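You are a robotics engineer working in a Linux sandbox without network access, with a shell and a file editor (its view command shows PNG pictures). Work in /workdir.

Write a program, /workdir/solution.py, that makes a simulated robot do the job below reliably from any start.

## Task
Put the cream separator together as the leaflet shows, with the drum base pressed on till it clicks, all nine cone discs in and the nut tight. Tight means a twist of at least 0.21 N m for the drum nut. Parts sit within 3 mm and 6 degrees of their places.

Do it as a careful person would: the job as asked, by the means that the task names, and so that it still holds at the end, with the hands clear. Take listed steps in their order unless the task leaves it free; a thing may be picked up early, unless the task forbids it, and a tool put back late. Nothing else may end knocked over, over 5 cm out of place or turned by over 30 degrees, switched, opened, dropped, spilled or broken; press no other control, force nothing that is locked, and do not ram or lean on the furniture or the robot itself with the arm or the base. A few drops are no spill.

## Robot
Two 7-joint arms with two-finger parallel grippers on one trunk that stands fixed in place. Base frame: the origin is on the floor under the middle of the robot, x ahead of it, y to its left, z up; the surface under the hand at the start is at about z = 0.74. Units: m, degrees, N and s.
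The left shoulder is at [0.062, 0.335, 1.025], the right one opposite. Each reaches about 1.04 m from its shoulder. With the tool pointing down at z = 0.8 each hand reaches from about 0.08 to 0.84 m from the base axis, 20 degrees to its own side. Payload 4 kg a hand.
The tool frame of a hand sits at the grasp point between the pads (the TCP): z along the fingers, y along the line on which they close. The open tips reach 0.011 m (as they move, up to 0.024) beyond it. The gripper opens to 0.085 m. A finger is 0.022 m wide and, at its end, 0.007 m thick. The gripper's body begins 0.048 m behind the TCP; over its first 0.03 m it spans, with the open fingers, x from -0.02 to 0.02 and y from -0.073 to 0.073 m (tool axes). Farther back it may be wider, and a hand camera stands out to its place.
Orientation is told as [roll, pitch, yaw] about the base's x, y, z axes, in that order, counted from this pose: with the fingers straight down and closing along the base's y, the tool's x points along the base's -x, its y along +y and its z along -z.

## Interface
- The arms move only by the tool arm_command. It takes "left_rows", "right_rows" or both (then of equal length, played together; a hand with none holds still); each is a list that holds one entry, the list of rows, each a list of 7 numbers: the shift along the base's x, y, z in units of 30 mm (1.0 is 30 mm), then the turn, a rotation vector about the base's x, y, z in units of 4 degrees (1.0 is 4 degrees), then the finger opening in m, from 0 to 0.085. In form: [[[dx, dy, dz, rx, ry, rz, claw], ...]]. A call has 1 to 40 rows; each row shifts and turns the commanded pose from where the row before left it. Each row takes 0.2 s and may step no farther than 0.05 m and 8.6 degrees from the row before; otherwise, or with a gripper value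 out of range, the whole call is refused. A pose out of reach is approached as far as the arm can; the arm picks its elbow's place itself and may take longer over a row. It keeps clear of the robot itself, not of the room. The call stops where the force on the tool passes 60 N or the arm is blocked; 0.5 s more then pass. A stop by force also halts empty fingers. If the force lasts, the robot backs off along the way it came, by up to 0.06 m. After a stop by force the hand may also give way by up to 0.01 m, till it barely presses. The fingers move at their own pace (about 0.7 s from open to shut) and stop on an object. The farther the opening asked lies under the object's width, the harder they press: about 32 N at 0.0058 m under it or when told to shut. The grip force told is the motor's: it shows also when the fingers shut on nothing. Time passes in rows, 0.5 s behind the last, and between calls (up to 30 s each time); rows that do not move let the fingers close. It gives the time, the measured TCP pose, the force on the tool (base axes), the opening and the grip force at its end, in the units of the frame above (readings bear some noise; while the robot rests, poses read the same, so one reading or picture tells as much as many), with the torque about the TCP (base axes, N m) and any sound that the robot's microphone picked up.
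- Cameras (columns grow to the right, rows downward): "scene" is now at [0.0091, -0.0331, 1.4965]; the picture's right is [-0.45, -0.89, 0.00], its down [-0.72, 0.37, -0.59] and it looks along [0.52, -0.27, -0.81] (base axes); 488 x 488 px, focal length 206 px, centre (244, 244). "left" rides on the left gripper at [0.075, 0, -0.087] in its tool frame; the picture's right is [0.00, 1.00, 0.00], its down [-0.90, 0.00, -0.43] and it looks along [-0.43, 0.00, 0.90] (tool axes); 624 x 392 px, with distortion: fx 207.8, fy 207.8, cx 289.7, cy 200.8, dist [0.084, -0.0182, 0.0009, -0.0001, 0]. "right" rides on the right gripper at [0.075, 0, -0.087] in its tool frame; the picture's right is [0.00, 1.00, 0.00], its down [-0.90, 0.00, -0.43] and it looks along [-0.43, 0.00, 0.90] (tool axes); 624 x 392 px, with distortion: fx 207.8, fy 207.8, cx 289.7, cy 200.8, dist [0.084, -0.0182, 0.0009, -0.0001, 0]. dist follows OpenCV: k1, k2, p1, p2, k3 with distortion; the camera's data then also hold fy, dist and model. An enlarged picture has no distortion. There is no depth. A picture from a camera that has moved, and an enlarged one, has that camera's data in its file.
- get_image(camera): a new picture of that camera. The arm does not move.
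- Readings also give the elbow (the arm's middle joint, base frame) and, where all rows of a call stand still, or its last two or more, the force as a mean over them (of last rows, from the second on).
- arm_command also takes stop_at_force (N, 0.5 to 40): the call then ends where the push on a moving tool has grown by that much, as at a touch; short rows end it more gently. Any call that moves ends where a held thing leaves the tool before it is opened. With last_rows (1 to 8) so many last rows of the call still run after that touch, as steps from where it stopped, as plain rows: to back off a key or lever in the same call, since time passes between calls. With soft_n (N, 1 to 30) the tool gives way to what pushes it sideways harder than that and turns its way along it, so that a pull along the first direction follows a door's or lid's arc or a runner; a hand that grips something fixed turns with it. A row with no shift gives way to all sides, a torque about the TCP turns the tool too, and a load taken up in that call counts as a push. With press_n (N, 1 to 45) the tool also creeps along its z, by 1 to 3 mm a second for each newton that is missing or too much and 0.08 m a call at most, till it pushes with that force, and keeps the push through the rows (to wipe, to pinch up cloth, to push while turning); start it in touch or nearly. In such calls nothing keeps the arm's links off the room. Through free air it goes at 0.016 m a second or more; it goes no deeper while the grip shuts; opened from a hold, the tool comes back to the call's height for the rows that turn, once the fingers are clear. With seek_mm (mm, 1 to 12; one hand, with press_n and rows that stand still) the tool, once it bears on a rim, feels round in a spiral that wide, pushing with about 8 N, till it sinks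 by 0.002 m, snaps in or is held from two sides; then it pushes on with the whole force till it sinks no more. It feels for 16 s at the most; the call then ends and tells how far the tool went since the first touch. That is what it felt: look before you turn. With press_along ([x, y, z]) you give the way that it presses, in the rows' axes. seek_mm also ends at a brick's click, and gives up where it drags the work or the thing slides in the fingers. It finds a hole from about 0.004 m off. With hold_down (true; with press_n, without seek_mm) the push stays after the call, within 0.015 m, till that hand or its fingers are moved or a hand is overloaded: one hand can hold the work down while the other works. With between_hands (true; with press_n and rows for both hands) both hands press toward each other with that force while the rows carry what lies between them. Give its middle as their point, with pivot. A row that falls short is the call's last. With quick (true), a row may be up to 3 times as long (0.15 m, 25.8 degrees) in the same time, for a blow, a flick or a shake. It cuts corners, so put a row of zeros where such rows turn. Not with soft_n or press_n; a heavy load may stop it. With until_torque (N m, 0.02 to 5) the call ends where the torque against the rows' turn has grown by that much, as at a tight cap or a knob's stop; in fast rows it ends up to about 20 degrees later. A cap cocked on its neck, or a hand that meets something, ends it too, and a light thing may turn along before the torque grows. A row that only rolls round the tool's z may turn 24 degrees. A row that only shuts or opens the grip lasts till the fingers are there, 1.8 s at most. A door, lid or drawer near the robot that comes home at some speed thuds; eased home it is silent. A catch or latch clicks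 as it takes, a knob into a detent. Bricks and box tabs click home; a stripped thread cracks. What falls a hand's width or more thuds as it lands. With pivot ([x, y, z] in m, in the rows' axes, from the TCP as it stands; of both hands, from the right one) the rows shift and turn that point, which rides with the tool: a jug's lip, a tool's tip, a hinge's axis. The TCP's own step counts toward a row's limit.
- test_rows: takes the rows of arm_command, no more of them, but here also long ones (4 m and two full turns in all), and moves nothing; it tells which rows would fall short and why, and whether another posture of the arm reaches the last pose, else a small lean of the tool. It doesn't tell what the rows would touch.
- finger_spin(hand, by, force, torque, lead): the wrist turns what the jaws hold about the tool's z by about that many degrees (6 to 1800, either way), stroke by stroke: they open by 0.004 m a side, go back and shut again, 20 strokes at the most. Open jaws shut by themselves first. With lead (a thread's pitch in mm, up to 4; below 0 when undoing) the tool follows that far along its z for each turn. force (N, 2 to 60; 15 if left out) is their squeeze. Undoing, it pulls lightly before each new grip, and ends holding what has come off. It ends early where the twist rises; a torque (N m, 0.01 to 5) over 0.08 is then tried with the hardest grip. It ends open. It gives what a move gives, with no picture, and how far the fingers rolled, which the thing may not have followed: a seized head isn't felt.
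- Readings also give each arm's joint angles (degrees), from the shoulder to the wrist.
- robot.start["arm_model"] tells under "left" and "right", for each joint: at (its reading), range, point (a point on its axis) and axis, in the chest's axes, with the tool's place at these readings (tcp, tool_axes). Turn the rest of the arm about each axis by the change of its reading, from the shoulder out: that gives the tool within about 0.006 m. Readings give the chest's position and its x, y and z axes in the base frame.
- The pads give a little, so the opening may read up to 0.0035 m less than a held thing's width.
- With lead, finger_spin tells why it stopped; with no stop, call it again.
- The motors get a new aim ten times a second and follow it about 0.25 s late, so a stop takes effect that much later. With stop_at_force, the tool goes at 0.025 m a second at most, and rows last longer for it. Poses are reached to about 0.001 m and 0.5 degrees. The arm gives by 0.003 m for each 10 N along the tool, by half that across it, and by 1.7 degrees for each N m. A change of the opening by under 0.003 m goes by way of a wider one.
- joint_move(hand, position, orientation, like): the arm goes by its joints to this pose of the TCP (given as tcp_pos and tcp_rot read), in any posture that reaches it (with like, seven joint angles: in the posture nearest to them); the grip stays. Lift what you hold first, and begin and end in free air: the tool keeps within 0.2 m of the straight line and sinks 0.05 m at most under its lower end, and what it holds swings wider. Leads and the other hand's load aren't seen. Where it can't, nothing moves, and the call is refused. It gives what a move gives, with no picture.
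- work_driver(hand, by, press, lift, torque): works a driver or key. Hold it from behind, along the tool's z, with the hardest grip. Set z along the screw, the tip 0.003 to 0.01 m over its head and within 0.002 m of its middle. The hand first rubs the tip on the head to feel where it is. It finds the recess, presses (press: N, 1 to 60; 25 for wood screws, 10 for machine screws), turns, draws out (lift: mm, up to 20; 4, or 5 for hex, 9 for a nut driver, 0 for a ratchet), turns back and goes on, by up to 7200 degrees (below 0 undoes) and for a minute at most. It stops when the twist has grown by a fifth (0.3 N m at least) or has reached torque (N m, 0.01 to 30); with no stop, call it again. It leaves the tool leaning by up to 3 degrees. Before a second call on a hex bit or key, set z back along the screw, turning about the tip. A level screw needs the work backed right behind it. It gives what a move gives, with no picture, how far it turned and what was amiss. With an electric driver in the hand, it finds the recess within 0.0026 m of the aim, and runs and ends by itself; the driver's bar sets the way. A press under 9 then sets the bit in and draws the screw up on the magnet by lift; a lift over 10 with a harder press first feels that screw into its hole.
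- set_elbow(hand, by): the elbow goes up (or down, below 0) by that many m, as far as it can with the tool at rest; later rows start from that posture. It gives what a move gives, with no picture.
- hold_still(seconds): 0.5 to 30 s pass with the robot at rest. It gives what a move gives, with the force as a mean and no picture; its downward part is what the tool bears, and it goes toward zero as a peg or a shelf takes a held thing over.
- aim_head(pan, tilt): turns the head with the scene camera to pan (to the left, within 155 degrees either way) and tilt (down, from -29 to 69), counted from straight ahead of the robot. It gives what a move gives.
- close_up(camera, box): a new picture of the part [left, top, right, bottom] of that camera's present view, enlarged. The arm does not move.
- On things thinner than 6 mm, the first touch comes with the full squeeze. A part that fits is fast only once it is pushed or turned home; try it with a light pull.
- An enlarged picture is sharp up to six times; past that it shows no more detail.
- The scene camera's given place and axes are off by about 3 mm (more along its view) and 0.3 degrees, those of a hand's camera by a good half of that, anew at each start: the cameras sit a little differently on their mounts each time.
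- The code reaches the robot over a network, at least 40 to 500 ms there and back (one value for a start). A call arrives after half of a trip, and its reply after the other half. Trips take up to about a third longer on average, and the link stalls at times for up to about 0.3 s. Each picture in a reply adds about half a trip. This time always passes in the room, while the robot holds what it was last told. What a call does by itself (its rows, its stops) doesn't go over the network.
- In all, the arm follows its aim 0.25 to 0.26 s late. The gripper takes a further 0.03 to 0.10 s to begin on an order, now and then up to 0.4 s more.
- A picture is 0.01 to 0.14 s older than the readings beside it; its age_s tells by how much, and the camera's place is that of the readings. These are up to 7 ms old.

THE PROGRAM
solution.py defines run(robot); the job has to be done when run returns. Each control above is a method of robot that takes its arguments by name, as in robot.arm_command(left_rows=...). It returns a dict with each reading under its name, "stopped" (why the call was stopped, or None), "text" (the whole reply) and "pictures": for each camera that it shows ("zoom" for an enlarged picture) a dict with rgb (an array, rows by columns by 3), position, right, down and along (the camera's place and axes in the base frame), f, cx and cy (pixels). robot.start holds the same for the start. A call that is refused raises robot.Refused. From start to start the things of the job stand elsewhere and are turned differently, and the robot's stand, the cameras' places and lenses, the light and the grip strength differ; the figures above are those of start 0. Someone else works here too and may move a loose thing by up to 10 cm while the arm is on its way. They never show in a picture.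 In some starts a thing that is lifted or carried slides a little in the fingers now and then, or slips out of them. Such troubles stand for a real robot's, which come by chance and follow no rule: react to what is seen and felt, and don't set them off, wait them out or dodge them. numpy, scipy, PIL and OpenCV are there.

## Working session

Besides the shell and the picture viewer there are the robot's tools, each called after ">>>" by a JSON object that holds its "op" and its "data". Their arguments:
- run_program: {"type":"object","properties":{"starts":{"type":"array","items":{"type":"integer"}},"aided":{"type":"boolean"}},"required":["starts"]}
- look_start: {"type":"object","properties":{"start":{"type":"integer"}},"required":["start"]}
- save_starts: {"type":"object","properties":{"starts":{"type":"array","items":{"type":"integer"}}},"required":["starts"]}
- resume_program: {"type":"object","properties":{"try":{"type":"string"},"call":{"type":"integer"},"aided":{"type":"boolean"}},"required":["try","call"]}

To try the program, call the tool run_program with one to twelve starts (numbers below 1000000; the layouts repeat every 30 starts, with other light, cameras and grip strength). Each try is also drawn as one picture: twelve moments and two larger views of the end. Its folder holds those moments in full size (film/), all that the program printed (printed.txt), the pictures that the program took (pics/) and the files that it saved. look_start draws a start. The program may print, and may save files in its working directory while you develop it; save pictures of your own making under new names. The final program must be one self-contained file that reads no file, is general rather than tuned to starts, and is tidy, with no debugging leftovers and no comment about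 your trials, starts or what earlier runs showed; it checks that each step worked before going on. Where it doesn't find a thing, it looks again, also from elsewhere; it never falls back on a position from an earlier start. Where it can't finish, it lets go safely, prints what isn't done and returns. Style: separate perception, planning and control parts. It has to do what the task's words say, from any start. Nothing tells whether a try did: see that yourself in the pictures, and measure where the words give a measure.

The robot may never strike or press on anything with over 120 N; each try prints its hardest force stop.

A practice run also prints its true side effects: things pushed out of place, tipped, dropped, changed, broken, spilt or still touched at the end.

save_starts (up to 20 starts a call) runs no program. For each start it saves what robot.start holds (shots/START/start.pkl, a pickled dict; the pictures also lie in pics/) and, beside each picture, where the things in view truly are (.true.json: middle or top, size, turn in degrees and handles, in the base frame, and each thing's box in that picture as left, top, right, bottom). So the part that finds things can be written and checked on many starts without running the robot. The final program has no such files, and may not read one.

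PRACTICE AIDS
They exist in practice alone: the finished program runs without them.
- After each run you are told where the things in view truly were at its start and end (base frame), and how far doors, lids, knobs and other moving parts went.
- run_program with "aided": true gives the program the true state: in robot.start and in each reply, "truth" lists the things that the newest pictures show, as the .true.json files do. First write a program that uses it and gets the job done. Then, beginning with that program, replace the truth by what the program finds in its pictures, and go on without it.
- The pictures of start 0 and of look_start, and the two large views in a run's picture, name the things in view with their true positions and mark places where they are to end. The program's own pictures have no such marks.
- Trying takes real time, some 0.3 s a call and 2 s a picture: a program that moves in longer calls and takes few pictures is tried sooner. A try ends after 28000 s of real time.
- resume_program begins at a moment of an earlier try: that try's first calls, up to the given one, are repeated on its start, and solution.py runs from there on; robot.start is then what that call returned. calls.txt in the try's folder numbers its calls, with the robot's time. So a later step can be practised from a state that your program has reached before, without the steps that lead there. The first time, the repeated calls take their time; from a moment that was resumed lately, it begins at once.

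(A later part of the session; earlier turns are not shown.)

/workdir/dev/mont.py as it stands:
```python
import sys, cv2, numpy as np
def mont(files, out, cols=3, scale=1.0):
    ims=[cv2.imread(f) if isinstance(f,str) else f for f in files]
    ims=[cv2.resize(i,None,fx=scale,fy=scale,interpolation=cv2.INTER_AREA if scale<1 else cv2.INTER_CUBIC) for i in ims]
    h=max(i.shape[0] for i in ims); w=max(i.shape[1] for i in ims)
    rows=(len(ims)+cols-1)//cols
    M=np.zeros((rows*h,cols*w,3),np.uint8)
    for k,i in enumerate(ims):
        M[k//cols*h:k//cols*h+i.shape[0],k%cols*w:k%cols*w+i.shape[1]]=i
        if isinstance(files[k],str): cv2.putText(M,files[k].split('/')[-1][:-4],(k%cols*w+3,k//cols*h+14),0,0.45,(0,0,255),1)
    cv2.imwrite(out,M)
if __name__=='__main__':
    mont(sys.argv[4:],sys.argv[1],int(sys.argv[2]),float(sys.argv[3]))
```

```bash
cd /workdir; cat dev/src/32_search.py
```

```text
class Sheet:
    """A level rectangle of cells, onto which pictures are laid as if seen from straight above."""

    def __init__(self, corners, cell):
        (left, near), (right, far) = np.min(corners, 0)[:2], np.max(corners, 0)[:2]
        self.cell = cell
        self.places = np.stack(np.meshgrid(np.arange(left, right, cell), np.arange(near, far, cell)), -1)

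    @classmethod
    def under(cls, view, height):
        """The sheet that the view covers."""
        corners = view.onto_level(np.array(list(product(*zip((0, 0), view.size)))), height)
        return cls(corners, max(1.0, np.sqrt(np.ptp(corners[:, :2], axis=0).prod() / view.size.prod())))

    def picture(self, view, height):
        """What the view shows of the level at this height, and where it shows it."""
        pixels = view.project(np.insert(self.places, 2, height, axis=-1))
        return view.sample(pixels), view.shows(pixels)

    def roundness(self, view, radius, height):
        """For each place, how much of a level circle round it runs along edges of the picture."""
        rgb, shown = self.picture(view, height)
        across, along = (cv2.Sobel(rgb, -1, *order, scale=1 / 8) for order in ((1, 0), (0, 1)))
        xx, yy, xy = (np.einsum('ijk,ijk->ij', a, b) for a, b in ((across, across), (along, along), (across, along)))
        gain = shown / (xx + yy + (1.5 * view.grain) ** 2)
        span = int(radius / self.cell) + 3
        y, x = np.mgrid[-span:span + 1, -span:span + 1]
        band = np.exp(-0.5 * (np.hypot(x, y) - radius / self.cell) ** 2)
        return sum(cv2.filter2D(field * gain, -1, band * wave(2 * np.arctan2(y, x)) / band.sum(),
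                                borderType=cv2.BORDER_CONSTANT)
                   for field, wave in ((xx - yy, np.cos), (2 * xy, np.sin)))


def with_heading(views, thing):
    """The thing turned about its axis so that its label or snout lies where that colour shows."""
    if thing.shape is HOUSING:
        marks, colour = list(product((64, 67.5), (-19, -10, 0, 10, 19), (42.8,))), 'blue'
        marks += list(product((68.3,), (-19, -10, 0, 10, 19), (36,)))
    elif thing.shape in (MILK_SPOUT, CREAM_SPOUT):
        marks, colour = list(product((70, 80, 90, 98), (-6, 0, 6), (13,))), thing.shape.colour
    else:
        return thing
    poses = [thing.pose.spun(yaw) for yaw in range(0, 360, 3)]
    shares = sum(colour_share(view, np.array([pose @ marks for pose in poses]), colour) for view in views)
    return Thing(thing.shape, poses[np.argmax(ndimage.gaussian_filter1d(shares, 1.5, mode='wrap'))])


def round_guesses(view, shape, sheet, level, count):
    """Upright poses on this level at which the picture shows the shape's main circles and its colour."""
    score = np.mean([sheet.roundness(view, radius, level + height) for radius, height in shape.circles[:3]], 0)
    peaks = (score == ndimage.maximum_filter(score, 9)) & (score > 0.17)
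    if not peaks.any():
        return []
    places = np.insert(sheet.places[peaks][np.argsort(-score[peaks])], 2, level, axis=1)
    coloured = colour_share(view, places[:, None] + shape.face_points, shape.colour) > 0.45
    return [Pose(place) for place in places[coloured][:count]]


def plug_guesses(view, sheet, level):
    """Poses of the plug, lying either way round or standing, for each green patch of its size."""
    rgb, shown = sheet.picture(view, level + 4)
    patches, count = ndimage.label(ndimage.binary_opening(has_colour(rgb, 'green') & shown))
    areas = np.bincount(patches.ravel()) * sheet.cell ** 2
    guesses = []
    for index in np.flatnonzero((areas > 200) & (areas < 3000)):
        places = sheet.places[patches == index]
        direction = np.linalg.svd(places - places.mean(0), full_matrices=False)[2][0]
        extent = (places - places.mean(0)) @ direction
        middle = np.r_[places.mean(0) + direction * (extent.min() + extent.max()) / 2, level + 4]
        for way in (0, 180):
            lying = turned(pitch=92, yaw=bearing(direction) + way)
            guesses.append(Pose(middle - 40 * lying[:, 2], lying))
        standing = view.onto_level(view.project(middle), level + 65) - 65 * UP
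        guesses += [Pose(standing, turned(yaw=yaw)) for yaw in (0, 45, 90, 135)]
    return guesses


def rating(view, shape, found):
    """How well a fit bears out that it is this shape, from 0 to 1."""
    return found.match * min(1.0, found.seen / 0.6) * min(1.0, own_colour(view, Thing(shape, found.pose)) / 0.8)


def search(view, shape, level, count=3):
    """Everything in the view, at about this level, that looks like the shape: (rating, thing), best first."""
    sheet = Sheet.under(view, level)
    guesses = plug_guesses(view, sheet, level) if shape is PLUG else round_guesses(view, shape, sheet, level, count)
    sightings = []
    for guess in guesses:
        rough = fit([view], Thing(shape, guess), Slack(4, 6, 5, 10), tries=50)
        if rough.match > 0.4:
            fine = fit([view], with_heading([view], Thing(shape, rough.pose)), Slack(1.5, 4, 3), tries=12)
            sightings.append((rating(view, shape, fine), Thing(shape, fine.pose)))
    return sorted((entry for entry in sightings if entry[0] > 0.55), key=lambda entry: -entry[0])


def overlapping(one, other):
    """Whether two sightings claim the same piece of the table."""
    if PLUG in (one.shape, other.shape):
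        return np.linalg.norm((one.middle - other.middle)[:2]) < 10
    widths = [max(r for r, _ in thing.shape.outline) for thing in (one, other)]
    return np.linalg.norm((one.pose.p - other.pose.p)[:2]) < 0.7 * sum(widths)


def pick_out(sightings, wanted, known=()):
    """Sightings of the wanted shapes that overlap neither each other nor known things.

    Where two claim one place, the one that explains more edges wins.
    """
    def evidence(sighting):
        return (sighting[0] - 0.58) * sum(radius for radius, _ in sighting[1].shape.circles) ** 0.75

    wanted, chosen = list(wanted), []
    for _, thing in sorted(sightings, key=evidence, reverse=True):
        if thing.shape in wanted and not any(overlapping(thing, other) for other in [*chosen, *known]):
            chosen.append(thing)
            wanted.remove(thing.shape)
    return chosen


def find_mats(views, table):
    sheet = Sheet([(150, -1000), (1000, 550)], 2.0)
    teal = False
    for view in views:
        rgb, shown = sheet.picture(view, table + MAT_THICKNESS)
        teal = teal | (has_colour(rgb, 'teal') & shown)
    patches, count = ndimage.label(ndimage.binary_opening(teal, np.ones((13, 13))))
    mats = []
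    for index in range(1, count + 1):
        places = sheet.places[patches == index]
        if len(places) * sheet.cell ** 2 > 20000:
            middle, (length, width), yaw = cv2.minAreaRect(places.astype(np.float32))
            block = ((-length / 2 - 1, -width / 2 - 1, 0), (length / 2 + 1, width / 2 + 1, MAT_THICKNESS))
            mats.append(Thing(Shape('mat', blocks=(block,)), Pose((*middle, table), turned(yaw=yaw))))
    return mats


def find_leaflet(view, table):
    """The leaflet, as the leaning board that is brighter than what lies round it, or None."""
    def border(inset):
        corners = [(0, 210 - inset, inset), (0, 210 - inset, 300 - inset), (0, inset - 210, 300 - inset),
                   (0, inset - 210, inset)]
        return np.concatenate([np.linspace(corners[i - 1], corners[i], 9)[1:-1] for i in range(4)])

    places = np.insert(Sheet([(500, -600), (1050, 300)], 7.0).places.reshape(-1, 2), 2, table, axis=1)
    best, pose = 0.0, None
    for yaw in range(-30, 31, 3):
        leaning = Pose(R=turned(pitch=LEAFLET_LEAN, yaw=yaw))
        inside, outside = (view.sample(view.project(places[:, None] + leaning @ border(inset))).mean(-1)
                           for inset in (7, -7))
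        contrast = np.tanh(np.log((inside + 1) / (outside + 1)) / 0.1).mean(1)
        if contrast.max() > best:
            best, pose = contrast.max(), leaning.shifted(places[contrast.argmax()])
    return Thing(LEAFLET, pose) if best > 0.5 else None


def mount_error(views, fits):
    """The error of a camera's mount that makes fits of one thing, seen from several sides, agree."""
    normal = np.diag(np.r_[np.full(3, 2.0 ** -2), np.full(3, 0.2 ** -2), np.full(6, 1e-4)])
    goal = np.zeros(12)
    for view, found in zip(views, fits):
        axes, lever = view.camera.R, found.pivot - view.camera.p
        effect = np.hstack([np.zeros((6, 6)), np.eye(6)])
        effect[:3, :3], effect[3:, 3:6] = -axes, -axes
        effect[:3, 3:6] = -np.radians(np.cross(axes.T, lever).T)
        step = np.r_[found.pivot - fits[0].pivot, fits[0].pose.step_to(found.pose)[3:]]
        normal += effect.T @ found.weight @ effect
        goal += effect.T @ found.weight @ step
    return np.linalg.solve(normal, goal)[:6]
```

```bash
cd /workdir; cat dev/src/40_planning.py
```

```text
# ======================================================================================================
# Planning
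# ======================================================================================================

UPPER_ARM, FOREARM, WRIST = 420.0, 314.0, 309.0
WIDE_OPEN = 85.0
ALL_ROUND = np.arange(0, 360, 15)


class Reach:
    """What an arm can do with its elbow up."""

    def __init__(self, shoulder):
        self.shoulder = shoulder

    def strain(self, hand):
        """How near the arm is to its limits with the hand at this pose; infinite beyond them."""
        to_wrist = hand.p + WRIST * hand.axis - self.shoulder
        span, along = np.linalg.norm(to_wrist, axis=-1, keepdims=True), unit(to_wrist)
        sideways = unit(np.cross(UP, along))
        ahead = (UPPER_ARM ** 2 - FOREARM ** 2 + span ** 2) / (2 * span)
        elbow = along * ahead + np.cross(along, sideways) * np.sqrt(np.maximum(UPPER_ARM ** 2 - ahead ** 2, 0))
        hinge = np.cross(to_wrist - elbow, -hand.axis)
        shares = np.abs([(span[..., 0] - 497) / 227, (angle_between(to_wrist - elbow, -hand.axis) - 64) / 50,
                         angle_between(hinge, sideways) / 120, angle_between(hinge, -hand.R[..., 1]) / 165])
        return np.where(shares.max(0) < 1, (shares ** 8).sum(0), np.inf)

    def winding(self, hand, wrist_roll=0.0):
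        """The hand's yaw, counted on so that the last joint never has to pass its stop between two poses."""
        middle = bearing(hand.p + WRIST * hand.axis - self.shoulder) + 180 + wrist_roll
        return middle + wrapped(bearing(hand.R[:, 1]) - 90 - middle)


class Bench:
    """What stands where."""

    def __init__(self):
        self.table = TABLE_HEIGHT
        self.mats, self.fixtures, self.loose, self.stack = [], [], [], []

    def obstacles(self, *but):
        things = [Thing(TABLE, Pose(self.table * UP)), *self.mats, *self.fixtures, *self.loose, *self.stack]
        return [thing for thing in things if thing not in but]

    def level(self, places):
        """The height of the table or mat at these places."""
        probes = np.insert(np.asarray(places, float)[..., :2], 2, self.table + MAT_THICKNESS / 2, axis=-1)
        return self.table + MAT_THICKNESS * np.any([mat.distance(probes) < 0 for mat in self.mats], axis=0)

    def stacked(self, shape):
        return [thing for thing in self.stack if thing.shape is shape]

    @property
    def stack_top(self):
        return max(thing.skin()[:, 2].max() for thing in self.stack)

    def move_stack(self, motion):
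        for thing in self.stack:
            thing.pose = motion @ thing.pose


def hand_points(opening, load=None):
    """Points all over the hand, and over what it holds, in the hand's frame."""
    return np.concatenate([fingers(round(opening)).skin(4.0), PALM.skin(14.0)] + ([load.skin()] if load else []))


@dataclass
class Hold:
    """Where the fingers take a part: across `width`, with their tips at height `tips`, never under `floor`."""
    width: float
    tips: float
    floor: float
    play: float
    most_lean: float = 40.0
    off_axis: float = 0.0


HOLDS = {
    DRUM: Hold(15.8, 64, 50, 24, most_lean=30), RING: Hold(70.1, -2.5, -8, 12, most_lean=30),
    DISC: Hold(58.2, -3.5, -14, 14), TOP_DISC: Hold(28, 15.5, 13.5, 16), HOOD: Hold(37.2, 62.5, 60.5, 16),
    NUT: Hold(32.2, 2.5, 2, 12), CHAMBER: Hold(67.3, 15, 12.5, 14), FLOAT: Hold(14, 13.7, 13.2, 16, most_lean=30),
    BOWL: Hold(20.3, 17.2, 16.8, 16, most_lean=20),
    MILK_SPOUT: Hold(4.0, 21, 20, 13, most_lean=20, off_axis=52.9),
    CREAM_SPOUT: Hold(4.0, 21, 20, 13, most_lean=20, off_axis=52.9)}


@dataclass
class Grip:
    hand: Pose  # in the part's frame
    width: float
    opening: float
    cost: float = 0.0


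def round_grips(shape):
    hold = HOLDS[shape]
    for lean in np.arange(0, hold.most_lean + 1, 10):
        contact = max(hold.tips + 4, hold.floor + 4 * np.cos(np.radians(lean)) + 11 * np.sin(np.radians(lean)))
        for side, yaw in product({hold.off_axis, -hold.off_axis}, ALL_ROUND):
            hand = Pose().spun(yaw) @ Pose((0, side, contact), turned(pitch=lean)).raised(tip_reach(hold.width) - 4)
            yield Grip(hand, hold.width, hold.width + hold.play, lean / 10)


def plug_grips(pose):
    """A standing plug is pinched from above. A lying one is taken aslant, with a corner of the pads."""
    if pose.tilt < 30:
        for lean, yaw in product((0, 15, 30), (90, 270)):
            hand = Pose().spun(yaw) @ Pose((0, 0, 68), turned(pitch=lean)).raised(tip_reach(8))
            yield Grip(hand, 8.0, 26.0, lean / 10)
        return
    top_up = Pose().spun(0 if pose.R[2, 0] > 0 else 180)
    for slant, flip in product((35, 45, 60, 75, 90), (0, 180)):
        tips = (11 * np.cos(np.radians(slant)) - 2.6, 0, 59.8 + slant / 9)
        hand = top_up @ Pose(tips, turned(pitch=slant)).raised(tip_reach(31.8)).spun(flip)
        yield Grip(hand, 31.8, 44.0, abs(slant - 45) / 15 + flip / 180)


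def grips(part):
    return plug_grips(part.pose) if part.shape is PLUG else round_grips(part.shape)


@dataclass
class Goal:
    """Where a part is to go: its pose, the turns about its axis that it may have, and how it gets there."""
    pose: Pose
    spins: np.ndarray
    entry: float  # the height over the pose at which it may first touch
    staging: float  # a height over the pose at which it is clear of everything


# For each part: the part that guides it, its height on that when seated, and when it may first touch.
SEATS = {
    DRUM: (HOUSING, 62.0, 79), RING: (DRUM, 6.0, 50), DISC: (DRUM, 8.0, 85), TOP_DISC: (DRUM, 8.0, 85),
    HOOD: (DRUM, 9.5, 50), NUT: (DRUM, 82.5, 96), MILK_SPOUT: (HOUSING, 102.8, 122),
    CREAM_SPOUT: (MILK_SPOUT, 25.5, 32), CHAMBER: (CREAM_SPOUT, 25.0, 32), FLOAT: (CHAMBER, 10.0, 36),
    BOWL: (CHAMBER, 23.0, 36), PLUG: (BOWL, 12.0, 28)}
DISC_PITCH = 4.0
HEADINGS = {MILK_SPOUT: -50.0, CREAM_SPOUT: 50.0, PLUG: 0.0}  # from the label's, as the leaflet shows them


def seat_for(shape, bench):
    guide_shape, height, entry = SEATS[shape]
    guide = bench.stacked(guide_shape)[0]
    if shape in (DISC, TOP_DISC):
        height += DISC_PITCH * len(bench.stacked(DISC))
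    pose = guide.pose.raised(height)
    pose = pose.spun(bench.stack[0].pose.heading + HEADINGS.get(shape, 0.0) - pose.heading)
    spins = np.zeros(1) if shape in (MILK_SPOUT, CREAM_SPOUT) else ALL_ROUND
    return Goal(pose, spins, entry - height, bench.stack_top + 22 - pose.p[2])


def plan_setting(reach, goal, load, opening, bench, hand_now):
    """The best turn of the load for its goal, as (cost, the load's pose), or None."""
    hands = [goal.pose.raised(height).spun(goal.spins) @ load.pose.inverse for height in (0, goal.staging)]
    costs = sum(reach.strain(hand) for hand in hands) + angle_between(hands[0].R[..., 1], hand_now.R[:, 1]) / 180
    others, points = bench.obstacles(*bench.stack), hand_points(opening)
    for index in np.argsort(costs):
        if np.isinf(costs[index]):
            break
        pose = goal.pose.spun(goal.spins[index])
        if clearance(pose @ load.pose.inverse @ points, others, 5) > 0.8:
            return costs[index], pose
    return None


def free_way_in(part, grip, bench):
    """The room that the open hand has on its way down to this grip."""
    points = part.pose @ grip.hand @ hand_points(grip.opening)
    points = np.concatenate([points + height * UP for height in (0, 12, 30)])
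    ground = [Thing(TABLE, Pose(bench.table * UP)), *bench.mats]
    if clearance(points, [part, *ground], 3) < 0.4:
        return 0.0
    return clearance(points, [thing for thing in bench.obstacles(part, *bench.mats) if thing.shape is not TABLE], 12)


def plan_grip(reach, part, goal, bench, hand_now, most_cost=np.inf):
    """The best grip with which this arm can take the part and bring it to the goal: (cost, grip) or None."""
    options = []
    for grip in grips(part):
        hand = part.pose @ grip.hand
        options.append((grip.cost + reach.strain(hand) + reach.strain(hand.shifted(HOVER * UP))
                        + angle_between(hand.R[:, 1], hand_now.R[:, 1]) / 180, grip))
    best = None
    for cost, grip in sorted(options, key=lambda option: option[0]):
        if cost >= most_cost:
            break
        setting = plan_setting(reach, goal, Thing(part.shape, grip.hand.inverse), grip.width + 8, bench,
                               part.pose @ grip.hand)
        if setting and cost + setting[0] < most_cost:
            room = free_way_in(part, grip, bench)
            if room > 1.5 and cost + setting[0] + 6 / room - 0.5 < most_cost:
                most_cost = cost + setting[0] + 6 / room - 0.5
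                best = most_cost, grip
    return best


def free_spots(part, bench):
    """Poses in which the part could be put down flat and well clear of the rest, those near the stack first."""
    width = 45 if part.shape is PLUG else np.hypot(*part.shape.skin()[:, :2].T).max()
    outline = cv2.convexHull(np.concatenate([mat.skin(100.0) for mat in bench.mats])[:, :2].astype(np.float32))
    places = Sheet(outline[:, 0], 15.0).places.reshape(-1, 2)
    others = [thing for thing in bench.obstacles(part, *bench.mats) if thing.shape is not TABLE]
    for place in places[np.argsort(np.linalg.norm(places - bench.stack[0].pose.p[:2], axis=1))]:
        spot = np.r_[place, bench.level(place)]
        rim = spot + round_points(width + 8, 10, 24)
        if (cv2.pointPolygonTest(outline, tuple(place), True) > width + 8 and (bench.level(rim) == spot[2]).all()
                and clearance(np.r_[rim, [spot + 10 * UP]], others) > 22):
            yield spot


HOVER = 70.0
SIGHT = turned(pitch=-13.5) @ -UP  # a line of sight in the hand's frame that passes clear of the fingers


def plan_view(reach, eye, point, distance, bench, hand_now, earlier=()):
    """A pose of the hand from which its camera sees the point, unlike the earlier ones, or None."""
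    options = []
    for lean, yaw in product((-15, 0, 15, 30, 45), ALL_ROUND):
        turn = turned(pitch=lean, yaw=yaw)
        hand = Pose(point - turn @ (eye + distance * SIGHT), turn)
        cost = reach.strain(hand) + abs(lean) / 45 + np.linalg.norm(hand_now.step_to(hand)[3:]) / 180
        for other in earlier:
            cost += 3 * np.exp(-(np.linalg.norm(other.step_to(hand)[3:]) / 70) ** 2)
            cost += 3 * np.exp(-(angle_between(other.R @ SIGHT, turn @ SIGHT) / 22) ** 2)
        options.append((cost, hand))
    for cost, hand in sorted(options, key=lambda option: option[0]):
        if np.isfinite(cost) and clearance(hand @ hand_points(WIDE_OPEN), bench.obstacles()) > 20:
            return hand
    return None


def sweep(start, end, turn, shares):
    """Poses at these shares of the straight way from start to end, on which the hand yaws by `turn`."""
    def yawed(pose, angle):
        return Pose(pose.p, turned(yaw=angle) @ pose.R)

    step = start.step_to(yawed(end, -turn))
    return [yawed(start.stepped(step * share), turn * share) for share in shares]


def plan_route(reach, start, end, turn, points, obstacles):
    """The lowest clear way from start to end, up, across and down: the two poses between, or None."""
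    count = int(max(np.linalg.norm(end.p - start.p) / 15, abs(turn) / 8, angle_between(start.axis, end.axis) / 4)) + 2
    for level in min(start.p[2], end.p[2]) + np.arange(0, 420, 15):
        first, last = (pose.shifted(max(level - pose.p[2], 0) * UP) for pose in (start, end))
        way = sweep(first, last, turn, np.linspace(0, 1, count))
        if all(clearance(pose @ points, obstacles, 13) > 12 for pose in way):
            return first, last
    return None
```

```bash
cd /workdir; cat dev/src/50_control.py dev/src/60_job.py
```

```text
# ======================================================================================================
# Control
# ======================================================================================================


class Setback(Exception):
    """A step did not work; it may be tried again."""


class Link:
    """The robot and its newest readings."""

    def __init__(self, robot):
        self.robot, self.readings = robot, robot.start

    def call(self, control, **arguments):
        try:
            reply = getattr(self.robot, control)(**arguments)
        except self.robot.Refused as refusal:
            raise Setback(f'{control} was refused: {refusal}') from refusal
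        if 'left_tcp_pos' in reply:
            self.readings = reply
        return reply

    def wide_picture(self, camera):
        pictures = self.robot.start['pictures']
        return pictures[camera] if camera in pictures else self.call('get_image', camera=camera)['pictures'][camera]

    def close_up(self, camera, box):
        return self.call('close_up', camera=camera, box=[int(edge) for edge in box])['pictures']['zoom']


class Arm:
    """One arm with its gripper and camera. `load` is what it holds, placed in the hand's frame."""

    ROWS_A_CALL = 40

    def __init__(self, link, side):
        self.link, self.side = link, side
        self.sign = 1 if side == 'left' else -1
        start = link.robot.start
        shoulder = start['chest position'] + np.array(start['arm_model'][side]['point'][1]) @ start['chest axes']
        self.reach = Reach(1000 * shoulder)
        self.lens = link.wide_picture(side)
        self.camera = Camera(self.lens)
        self.mount = self.pose.inverse @ told_pose(self.lens)
        self.opening = WIDE_OPEN
        self.load, self.load_width = None, 0.0

    def reading(self, name):
        return np.array(self.link.readings[f'{self.side}_{name}'], float)

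    @property
    def pose(self):
        return Pose(1000 * self.reading('tcp_pos'), turned(*self.reading('tcp_rot')))

    @property
    def width(self):
        return 1000 * float(self.reading('gripper_width'))

    @property
    def load_pose(self):
        return self.pose @ self.load.pose

    def turn_to(self, goal):
        """By how much the hand has to yaw to come to the goal."""
        return self.reach.winding(goal) - self.reach.winding(self.pose, -self.sign * self.reading('joint angles')[6])

    def rows(self, poses):
        steps = [before.step_to(after) / (30, 30, 30, 4, 4, 4) for before, after in zip([self.pose, *poses], poses)]
        return {f'{self.side}_rows': [[[*map(float, step), float(self.opening) / 1000] for step in steps]]}

    def play(self, poses, **options):
        """Takes the hand through the poses, one a row. Returns why it stopped early, if it did."""
        for first in range(0, len(poses), self.ROWS_A_CALL):
            reply = self.link.call('arm_command', **self.rows(poses[first:first + self.ROWS_A_CALL]), **options)
            self.check_load(reply)
            if reply['stopped']:
                return reply['stopped']
        return None

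    def check_load(self, reply):
        if self.load and ('left the tool' in (reply['stopped'] or '') or self.width < self.load_width - 3):
            name, self.load = self.load.shape.name, None
            raise Setback(f'the {name} left the fingers')

    @staticmethod
    def leg(start, end, turn=0.0, stride=42.0):
        """Row poses for a straight move that starts and ends softly, with a rest behind it."""
        swing = abs(turn) + np.linalg.norm(start.step_to(Pose(R=turned(yaw=-turn) @ end.R))[3:])
        count = int(1.5 * max(np.linalg.norm(end.p - start.p) / stride, swing / 8.2)) + 1
        shares = np.arange(1, count + 1) / count
        return [*sweep(start, end, turn, shares ** 2 * (3 - 2 * shares)), end]

    def go(self, poses):
        """A move through free air."""
        stopped = self.play(poses)
        miss = self.pose.step_to(poses[-1])
        if stopped or np.linalg.norm(miss[:3]) > 10 or np.linalg.norm(miss[3:]) > 4:
            raise Setback(f'the {self.side} arm did not get there: {stopped or "out of reach"}')

    def glide(self, goal, stride=25.0):
        self.go(self.leg(self.pose, goal, stride=stride))

    def travel(self, goal, obstacles):
        """Goes to the goal, as low as is safe."""
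        start, turn = self.pose, self.turn_to(goal)
        points = hand_points(max(self.width, self.opening), self.load)
        route = plan_route(self.reach, start, goal, turn, points, obstacles)
        if route is None:
            raise Setback(f'the {self.side} arm has no clear way')
        first, last = route
        rise = self.leg(start, first, stride=20) if first.p[2] > start.p[2] else []
        fall = self.leg(last, goal, stride=25) if last.p[2] > goal.p[2] else []
        self.go(rise + self.leg(first, last, turn) + fall)

    def settle(self, goal, within=0.3):
        """Creeps to the goal in short moves, which are the most exact."""
        for _ in range(5):
            miss = self.pose.step_to(goal)
            if np.linalg.norm(miss[:2]) < within and abs(miss[2]) < 2 * within and np.linalg.norm(miss[3:]) < 0.6:
                return
            if self.play(self.leg(self.pose, goal, stride=6.0)):
                return

    def feel(self, goal, force, stride=4.0):
        """Moves straight to the goal, unless the hand meets something. Returns whether it did."""
        step = self.pose.step_to(goal)
        count = int(max(np.linalg.norm(step[:3]) / stride, np.linalg.norm(step[3:]) / 2)) + 1
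        return bool(self.play(sweep(self.pose, goal, 0, np.arange(1, count + 1) / count), stop_at_force=force))

    def set_fingers(self, opening):
        self.opening = float(np.clip(opening, 0, WIDE_OPEN))
        self.play([self.pose])

    def let_go(self, opening):
        self.load = None
        self.set_fingers(opening)

    def view(self, box):
        view = View(self.link.close_up(self.side, box), self.camera)
        view.hiders = [Thing(fingers(round(self.width)), self.pose)]
        return view

    def look(self, points):
        """An enlarged picture that holds these points."""
        local = (self.pose @ self.mount).inverse @ points
        lens = self.lens
        matrix = np.array([[lens['f'], 0, lens['cx']], [0, lens['fy'], lens['cy']], [0, 0, 1]])
        local[:, 2] = np.maximum(local[:, 2], 0.5 * np.linalg.norm(local[:, :2], axis=1))
        pixels = cv2.projectPoints(local, np.zeros(3), np.zeros(3), matrix, np.array(lens['dist'], float))[0][:, 0]
        size = np.array(lens['rgb'].shape[1::-1])
        middle, half = (pixels.min(0) + pixels.max(0)) / 2, np.ptp(pixels, axis=0) / 2 + 3
        half = size * np.clip((half / size).max(), 1 / 12, 0.45)
        middle = np.clip(middle, half, size - half)
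        return self.view([*(middle - half), *(middle + half)])


# ======================================================================================================
# The job
# ======================================================================================================

SURVEY = (('left', (500, 230, 1160), 90), ('right', (530, -40, 1150), -90), ('right', (530, -330, 1160), -90),
          ('right', (530, -650, 1160), -90))
SURVEY_BOX = (100, 0, 480, 236)
RAISED = {DISC: 24.0, TOP_DISC: 24.0, RING: 16.0}  # parts that wait on pegs or rails, over the table


def padded(thing, margin):
    """Points that enclose the thing with a margin."""
    points = thing.skin()
    return points + margin * unit(points - thing.middle)


class Job:
    def __init__(self, robot):
        self.link = Link(robot)
        self.arms = {side: Arm(self.link, side) for side in ('right', 'left')}
        self.arm = self.arms['left']  # the one at work; the other waits aside
        self.bench = Bench()

    # ---- getting about

    def park(self, arm):
        arm.travel(Pose((290, 660 * arm.sign, 1150), turned(yaw=130 * arm.sign)), self.bench.obstacles())

    def use(self, arm):
        if arm is not self.arm:
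            self.park(self.arm)
            self.arm = arm

    def travel(self, goal):
        self.arm.travel(goal, self.bench.obstacles())

    def view_from_afar(self, point, distance, points, earlier=()):
        arm = self.arm
        hand = plan_view(arm.reach, arm.mount.p, point, distance, self.bench, arm.pose, earlier)
        if hand is None:
            raise Setback('there is no place to look from')
        arm.opening = WIDE_OPEN
        self.travel(hand)
        return arm.look(points), hand

    # ---- finding things

    def sightings(self, view, shapes):
        view.hiders += [thing for thing in self.bench.fixtures if thing.shape is LEAFLET]
        return [sighting for shape in set(shapes) for sighting in
                search(view, shape, self.bench.table + RAISED.get(shape, 4.0), 12 if shape is DISC else 5)]

    def take_stock(self):
        bench, views = self.bench, []
        for side, place, yaw in SURVEY:
            self.use(self.arms[side])
            self.travel(Pose(place, turned(yaw=yaw)))
            views.append(self.arm.view(SURVEY_BOX))
        self.locate_leaflet()
        bench.mats = find_mats(views, bench.table)
        wanted = [HOUSING, SOCKET, *ORDER]
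        for thing in pick_out([sighting for view in views for sighting in self.sightings(view, wanted)], wanted):
            self.note(thing)

    def note(self, thing):
        bench = self.bench
        {HOUSING: bench.stack, SOCKET: bench.fixtures}.get(thing.shape, bench.loose).append(thing)
        if thing.shape in RAISED and thing.pose.p[2] > bench.level(thing.pose.p) + 4:
            mat = min(bench.mats, key=lambda mat: np.linalg.norm(mat.pose.p - thing.pose.p))
            bench.fixtures.append(Thing(RAILS if thing.shape is RING else PEG, Pose(thing.pose.p, mat.pose.R)))

    def locate_leaflet(self):
        wide = self.link.wide_picture('scene')
        self.link.call('aim_head', pan=-13, tilt=40)
        half = 0.55 * wide['f']
        picture = self.link.close_up('scene', [wide['cx'] - half, wide['cy'] - half, wide['cx'] + half, wide['cy'] + half])
        leaflet = find_leaflet(View(picture, Camera(wide)), self.bench.table)
        if leaflet is None:
            raise Setback('the leaflet is not to be seen')
        self.bench.fixtures.append(leaflet)

    def calibrate(self, thing):
        """Looks at the thing from three sides, which gives its pose and the error of the camera's mount."""
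        views, hands = [], []
        for distance in (130, 190, 130):
            view, hand = self.view_from_afar(thing.middle, distance + 1.2 * thing.radius, padded(thing, 12), hands)
            views.append(view)
            hands.append(hand)
        thing.pose = fit(views, thing, Slack(5, 6, 2), tries=120).pose
        thing.pose = fit(views, with_heading(views, thing), Slack(1, 1, 1)).pose
        fits = [fit([view], thing, Slack(2, 2, 1.5)) for view in views]
        if not all(found.good for found in fits):
            raise Setback(f'the {thing.shape.name} is not where it was')
        error = mount_error(views, fits)
        self.arm.camera.mount_error += error
        for view in views:
            view.camera = view.camera @ Pose().stepped(error)
        thing.pose = fit(views, thing, Slack(1, 1, 1)).pose

    def get_ready(self):
        bench = self.bench
        self.take_stock()
        housing = bench.stack[0]
        self.calibrate(housing)
        housing.pose = housing.pose.aligned(UP, housing.pose @ (80 * UP))
        bench.table = housing.pose.p[2]
        self.use(self.arms['left'])
        self.calibrate(min((thing for thing in bench.loose if thing.shape is DISC),
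                           key=lambda disc: np.linalg.norm(disc.pose.p - self.arm.reach.shoulder)))

    # ---- taking a part

    def choose_grip(self, part, goal):
        best = None
        for arm in self.arms.values():
            extra = 0.0 if arm is self.arm else 1.0
            plan = plan_grip(arm.reach, part, goal, self.bench, arm.pose, best[0] - extra if best else np.inf)
            if plan:
                best = plan[0] + extra, arm, plan[1]
        return best[1:] if best else None

    def neighbours(self, part):
        return [thing for thing in self.bench.loose + self.bench.stack if thing is not part]

    def check_from_above(self, part):
        """Measures the part from where the hand hovers."""
        view = self.arm.look(padded(part, 14))
        found = fit([view], part, Slack(4, 4, 3), self.neighbours(part), tries=100)
        if not found.good or rating(view, part.shape, found) < 0.55:
            raise Setback(f'the {part.shape.name} is not where it was')
        part.pose = found.pose

    def take(self, part, goal):
        for _ in range(3):
            choice = self.choose_grip(part, goal)
            if choice is None:
                raise Setback(f'there is no way to take the {part.shape.name}')
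            arm, grip = choice
            self.use(arm)
            arm.opening = max(grip.opening, 70.0)
            self.travel((part.pose @ grip.hand).shifted(HOVER * UP))
            self.check_from_above(part)
            if free_way_in(part, grip, self.bench) > 1.0 and np.isfinite(arm.reach.strain(part.pose @ grip.hand)):
                break
        else:
            raise Setback(f'there is no room to take the {part.shape.name}')
        hand = part.pose @ grip.hand
        arm.opening = grip.opening
        arm.glide(hand.shifted((HOVER - 15) * UP))
        if arm.feel(hand.shifted(4 * UP), 5.0, stride=5.0):
            raise Setback(f'the hand met something over the {part.shape.name}')
        arm.settle(hand, 0.5)
        arm.set_fingers(grip.width - 8)
        if abs(arm.width - grip.width) > 3:
            raise Setback(f'the fingers missed the {part.shape.name}')
        arm.load, arm.load_width = Thing(part.shape, arm.pose.inverse @ part.pose), arm.width
        self.bench.loose.remove(part)

    # ---- setting it down

    def aim(self, goal):
        arm = self.arm
        plan = plan_setting(arm.reach, goal, arm.load, arm.width + 8, self.bench, arm.pose)
        if plan is None:
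            raise Setback(f'the {arm.load.shape.name} cannot be brought there')
        return plan[1]

    def hand_for(self, pose):
        return pose @ self.arm.load.pose.inverse

    def check_load(self, guide):
        """Measures the load in the fingers and, if it shows, the guide below it."""
        arm, bench = self.arm, self.bench
        held = Thing(arm.load.shape, arm.load_pose)
        view = arm.look(np.concatenate([padded(held, 6), padded(guide, 4)]))
        grasp = arm.pose.raised(4 - tip_reach(arm.width)).p
        found = fit([view], held, Slack(2, 2.5, 4, 2), pivot=grasp, tries=120)
        if not found.good:
            raise Setback(f'the {held.shape.name} does not sit in the fingers as it should')
        held.pose = found.pose
        arm.load.pose = arm.pose.inverse @ found.pose
        below = fit([view], guide, Slack(1.0, 0.3, 0.1, 0.5), [held, *(t for t in bench.stack if t is not guide)])
        return below

    def lowest_release(self, pose, opening):
        """How far over this pose the load has to be let go for the hand to stay clear of the stack."""
        points = self.hand_for(pose) @ hand_points(opening)
        palm, tips = points[len(fingers(round(opening)).skin(4.0)):], points[:len(fingers(round(opening)).skin(4.0))]
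        for height in np.arange(0, 90, 1.0):
            lift = height * pose.axis
            hand = Thing(PALM, self.hand_for(pose).shifted(lift))
            if (clearance(tips + lift, self.bench.stack, 3) > 0.5
                    and min(hand.distance(thing.skin()).min() for thing in self.bench.stack) > 3):
                return height
        raise Setback('the hand has no room over the stack')

    def mount(self, shape):
        bench = self.bench
        goal = seat_for(shape, bench)
        part = min((thing for thing in bench.loose if thing.shape is shape),
                   key=lambda thing: np.linalg.norm(thing.pose.p - goal.pose.p))
        self.take(part, goal)
        arm = self.arm
        self.travel(self.hand_for(self.aim(goal).raised(goal.staging)))
        self.check_load(bench.stacked(SEATS[shape][0])[0])
        pose = self.aim(goal)
        opening = arm.width + (3.5 if shape is RING else 9)
        release = self.lowest_release(pose, opening)
        arm.settle(self.hand_for(pose.raised(goal.staging)), 1.0)
        if arm.feel(self.hand_for(pose.raised(goal.entry + 3)), 4.0, stride=5.0):
            raise Setback('touched early')
        arm.settle(self.hand_for(pose.raised(goal.entry + 2)))
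        touched = arm.feel(self.hand_for(pose.raised(release if release else -4)), 4.0, stride=2.5)
        self.finish(shape, pose, touched)
        placed = Thing(shape, arm.load_pose)
        arm.let_go(opening)
        arm.glide(arm.pose.shifted((max(bench.stack_top, placed.skin()[:, 2].max()) + 45 - arm.pose.p[2]) * UP))
        arm.set_fingers(WIDE_OPEN)
        if release:
            placed.pose = pose
        found = fit([arm.look(padded(placed, 10))], placed, Slack(1.5, 4, 2), bench.stack, tries=100)
        placed.pose = found.pose
        bench.stack.append(placed)

    def finish(self, shape, pose, touched):
        pass


def run(robot):
    job = Job(robot)
    job.get_ready()
    for shape in ORDER:
        job.mount(shape)
```

```bash
cd /workdir; cat dev/hooks.py dev/build.py dev/tools.py dev/x1.py; ls runs
```

```text
# ---- development hooks (not part of the final program)
import pickle as _pk, base64 as _b64, io as _io, zlib as _z, sys as _sys, traceback as _tb, time as _time, copy as _copy
np.set_printoptions(precision=1, suppress=True, linewidth=200)
_SH = {k: v for k, v in list(globals().items()) if isinstance(v, Shape)}
_LOG = open('log.txt', 'w'); _N = [0]; _FITS = []; _JOB = [None]
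def _p(*a): print(*a, file=_LOG, flush=True)
def _ps(p): return f'({p.p[0]:.1f},{p.p[1]:.1f},{p.p[2]:.1f} t{p.tilt:.1f} h{p.heading:.1f})'
def _enc(o):
    if isinstance(o, Shape):
        for k, v in _SH.items():
            if v is o: return ('#S', k)
        return ('#B', o.name, [[list(map(float, c)) for c in b] for b in o.blocks])
    if isinstance(o, Pose): return ('#P', o.p.tolist(), o.R.tolist())
    if isinstance(o, np.ndarray): return ('#A', o.tolist(), str(o.dtype))
    if isinstance(o, np.generic): return o.item()
    if isinstance(o, (Thing, Camera, Bench, Slack, Reach)): return ('#O', type(o).__name__, _enc(o.__dict__))
    if isinstance(o, dict): return {k: _enc(v) for k, v in o.items()}
    if isinstance(o, (list, tuple)): return [_enc(v) for v in o]
    return o
def _dec(o):
    if isinstance(o, tuple):
        if o[0] == '#S': return _SH[o[1]]
        if o[0] == '#B': return Shape(o[1], blocks=tuple((tuple(a), tuple(b)) for a, b in o[2]))
        if o[0] == '#P': return Pose(o[1], o[2])
        if o[0] == '#A': return np.array(o[1], o[2])
        x = object.__new__(globals()[o[1]]); x.__dict__.update(_dec(o[2])); return x
    if isinstance(o, dict): return {k: _dec(v) for k, v in o.items()}
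    if isinstance(o, list): return [_dec(v) for v in o]
    return o
def _where():
    return '>'.join(f.name for f in _tb.extract_stack()[:-2] if not f.name.startswith(('_', '<')) and f.name not in ('run', 'play', 'call', 'go', 'main', 'view', 'close_up'))[-60:]
_call = Link.call
def _logged(self, control, **k):
    _N[0] += 1
    r = _call(self, control, **k)
    if control == 'close_up':
        z = r['pictures']['zoom']; z['n'] = _N[0]; z['hand'] = k['camera']
    o = {a: b for a, b in k.items() if not a.endswith('rows')}
    side = 'left' if 'left_rows' in k or k.get('hand') == 'left' else 'right'
    if 'left_tcp_pos' in r and control != 'close_up':
        tail = ' '.join(l for l in r['text'].split('\n') if not l.startswith(('left_', 'right_', 'time', 'chest', 'head pan')))
        _p(_N[0], f"{r['time']:.0f}s", _where(), '' if control == 'arm_command' else control, side[0], np.array(r[side + '_tcp_pos']) * 1000, np.round(r[side + '_tcp_rot']), 'F', np.array(r[side + '_force']), f"w{r[side + '_gripper_width'] * 1000:.1f}", 'q', np.round(r[side + '_joint angles'][2:]).astype(int), o or '', r['stopped'] or '', tail[:330])
    return r
Link.call = _logged
_vinit = View.__init__
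def _view(self, picture, camera):
    _vinit(self, picture, camera); self.n = picture.get('n'); self.raw = picture
    if self.n: _pk.dump((dict(picture), _enc(camera)), open(f'view{self.n:04d}.pkl', 'wb'))
View.__init__ = _view
_fit = fit
def fit(views, guess, slack, others=(), pivot=None, tries=60):
    f = _fit(views, guess, slack, others, pivot, tries)
    w = _where()
    if 'search' not in w:
        s = guess.pose.step_to(f.pose)
        _p('   fit', w.split('>')[-2] if w.endswith('>fit') else w.split('>')[-1], [v.n for v in views], guess.shape.name, _ps(f.pose), 'step', s, f'm{f.match:.2f} s{f.seen:.2f}')
        _FITS.append(dict(views=[v.n for v in views], where=w, guess=_enc(guess), slack=_enc(slack), others=_enc(list(others)), pivot=_enc(pivot), tries=tries, pose=_enc(f.pose), match=f.match, hiders=[_enc(v.hiders) for v in views], cams=[_enc(v.camera) for v in views]))
    return f
def _checkpoint(job, tag):
    st = dict(bench=job.bench, arm=job.arm.side, extra={k: v for k, v in job.__dict__.items() if k not in ('link', 'arms', 'arm', 'bench')},
              arms={s: {k: (v if k != 'lens' else {a: b for a, b in v.items() if a != 'rgb'}) for k, v in a.__dict__.items() if k != 'link'} for s, a in job.arms.items()})
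    _pk.dump((_N[0], tag, _enc(st)), open(f'state{_N[0]:04d}.pkl', 'wb')); _pk.dump(_FITS, open('fits.pkl', 'wb'))
    _p('== checkpoint', _N[0], tag)
def _restore(robot, blob):
    n, tag, st = _pk.loads(_z.decompress(_b64.b64decode(blob))); st = _dec(st); _N[0] = n
    job = object.__new__(Job); job.link = Link(robot); job.arms = {}; job.bench = st['bench']; job.__dict__.update(st['extra'])
    if 'left_tcp_pos' not in robot.start: job.link.call('hold_still', seconds=0.5)
    for s, d in st['arms'].items():
        a = object.__new__(Arm); a.__dict__.update(d); a.link = job.link; a.lens['rgb'] = np.zeros((392, 624, 3), np.uint8); job.arms[s] = a
    job.arm = job.arms[st['arm']]
    return job
_mount = Job.mount
def _mount_logged(self, shape):
    _JOB[0] = self; _checkpoint(self, shape.name)
    _mount(self, shape)
    t = self.bench.stack[-1]; b = self.bench.stack[0]; rel = b.pose.inverse @ t.pose
    _p('## placed', t.shape.name, _ps(rel), self.arm.side)
Job.mount = _mount_logged
_STATE = None
import glob,sys
src=''.join(open(f).read() for f in sorted(glob.glob('/workdir/dev/src/[0-9]*.py'))).rstrip()+'\n'
open('/workdir/dev/sep.py','w').write(src)
if len(sys.argv)>1:
    out=src
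    if sys.argv[1]!='final':
        out+='\n\n'+open('/workdir/dev/hooks.py').read()
        for f in sys.argv[2:]: out+='\n\n'+open('/workdir/dev/'+f).read()
    open('/workdir/solution.py','w').write(out)
import sys,pickle,time,os,glob,json
sys.path.insert(0,'/workdir/dev')
os.system('python3 /workdir/dev/build.py')
from sep import *
from mont import mont
np.set_printoptions(precision=2,suppress=True,linewidth=170)
def overlay(view,things,s=2,crop=None,others=(),gamma=0.8,col=(0,0,255)):
    im=cv2.resize(view.rgb[...,::-1],None,fx=s,fy=s,interpolation=cv2.INTER_CUBIC); im=(255*(np.clip(im,0,255)/255.)**gamma).astype(np.uint8); A=[]
    for t in things:
        if not (t.shape.circles or t.shape.edges): continue
        P,_=t.shape.contour(t.pose.inverse@view.camera.p); P=t.pose@P
        for u in view.project(P[view.sees(P,[t,*others])]):
            cv2.circle(im,(int(u[0]*s*8-4),int(u[1]*s*8-4)),int(3+2.5*s),col,-1,cv2.LINE_AA,3); A.append(u*s)
    if crop and A:
        A=np.array(A); c=(A.min(0)+A.max(0))/2; h=max(np.ptp(A,axis=0))*0.58
        M=np.array([[crop/2/h,0,crop/2-c[0]*crop/2/h],[0,crop/2/h,crop/2-c[1]*crop/2/h]]); im=cv2.warpAffine(im,M,(crop,crop),flags=cv2.INTER_AREA)
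    return im
def ps(p): return f'({p.p[0]:.1f},{p.p[1]:.1f},{p.p[2]:.1f}) tilt {p.tilt:.1f} hd {p.heading:.1f}'
def refine(groups,make,x,free,rngs=(5,4,3,2.5,2,1.5,1.2,1,1),others=None,prior=0.3):
    """groups: list of (views,pose); make(x)->Shape"""
    x=np.array(x,float); poses=[g[1] for g in groups]; n=len(free); x0=x.copy()
    for rng in rngs:
        s0=make(x); ss=[]
        for i in free:
            y=x.copy(); y[i]+=1e-4; s=make(y); s.__dict__['ball']=s0.ball; ss.append(s)
        J=[];r=[];W=[]
        for gi,(V,_) in enumerate(groups):
            pose=poses[gi]
            for v in V:
                eye=pose.inverse@v.camera.p; P,D=s0.contour(eye); Pw=pose@P; vis=v.sees(Pw,[Thing(s0,pose)]); px=v.project(Pw[vis]); t=unit(v.project(Pw[vis]+0.01*D[vis]@pose.R.T)-px); nr=t[:,::-1]*(1,-1)
                j=np.zeros((vis.sum(),n+6*len(groups)))
                for k,s in enumerate(ss):
                    Q=s.contour(eye)[0]
                    if len(Q)==len(P): j[:,k]=((v.project(pose@Q[vis])-px)*nr).sum(1)/1e-4
                for k in range(6): j[:,n+6*gi+k]=((v.project(pose.stepped(np.eye(6)[k]*1e-3)@P[vis])-px)*nr).sum(1)/1e-3
                o,e=edges_across(v,px,t,3*rng); w=e*np.exp(-.5*(o/rng)**2); b=w.argmax(1); i=np.arange(len(b))
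                J.append(j); r.append(o[i,b]); W.append(w[i,b])
        J,r,W=map(np.concatenate,(J,r,W)); pr=np.r_[np.full(n,prior),np.full(6*len(groups),0.05)]
        d=np.linalg.solve(J.T@(J*W[:,None])+np.diag(pr),J.T@(r*W)+pr*np.r_[(x0-x)[free],np.zeros(6*len(groups))])
        x[free]+=d[:n]; poses=[p.stepped(d[n+6*i:n+6*i+6]) for i,p in enumerate(poses)]
    return x,poses,np.mean(W>0.2)
def circ(shape,circles=None):
    from dataclasses import replace
    c=np.array(circles or shape.circles,float)
    return (lambda x: replace(shape,circles=tuple(map(tuple,x.reshape(-1,2))))),c.ravel(),[i for i in range(c.size) if i!=1]
def truth(st): return json.load(open(f'/workdir/shots/{st}/pics/000_scene.true.json'))['things']
def load7(st):
    L=pickle.load(open(f'/workdir/runs/007_start{st}/log.pkl','rb')); C={h:Camera(p) for h,p in L[5]['start']['pictures'].items()}
    return [View(z,C[z['hand']]) for z in L[:5]]
def run(robot):
    try:
        job = Job(robot)
        job.get_ready()
        for t in job.bench.stack + job.bench.loose + job.bench.fixtures: _p(t.shape.name, _ps(t.pose))
        for a in job.arms.values(): _p(a.side, np.round(a.camera.mount_error, 2).tolist(), a.reach.shoulder)
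        def finish(self, shape, pose, touched):
            arm = self.arm
            _p('touch', touched, _ps(self.bench.stack[0].pose.inverse @ arm.load_pose))
            _checkpoint(self, 'touch')
            for n in (10, 20, 30, 45):
                arm.play([arm.pose] * 10, press_n=n)
                _p('press', n, _ps(self.bench.stack[0].pose.inverse @ arm.load_pose))
                if 'click' in self.link.readings['text']: break
        Job.finish = finish
        job.mount(DRUM)
        _checkpoint(job, 'end')
    except Exception:
        _p(_tb.format_exc()); print(_tb.format_exc()[-600:]); _pk.dump(_FITS, open('fits.pkl', 'wb'))
002_start1
003_start1
004_start1
005_start1
006_start1
007_start0
007_start10
007_start11
007_start12
007_start2
007_start3
007_start4
007_start5
007_start6
007_start7
007_start8
007_start9
008_start0
```

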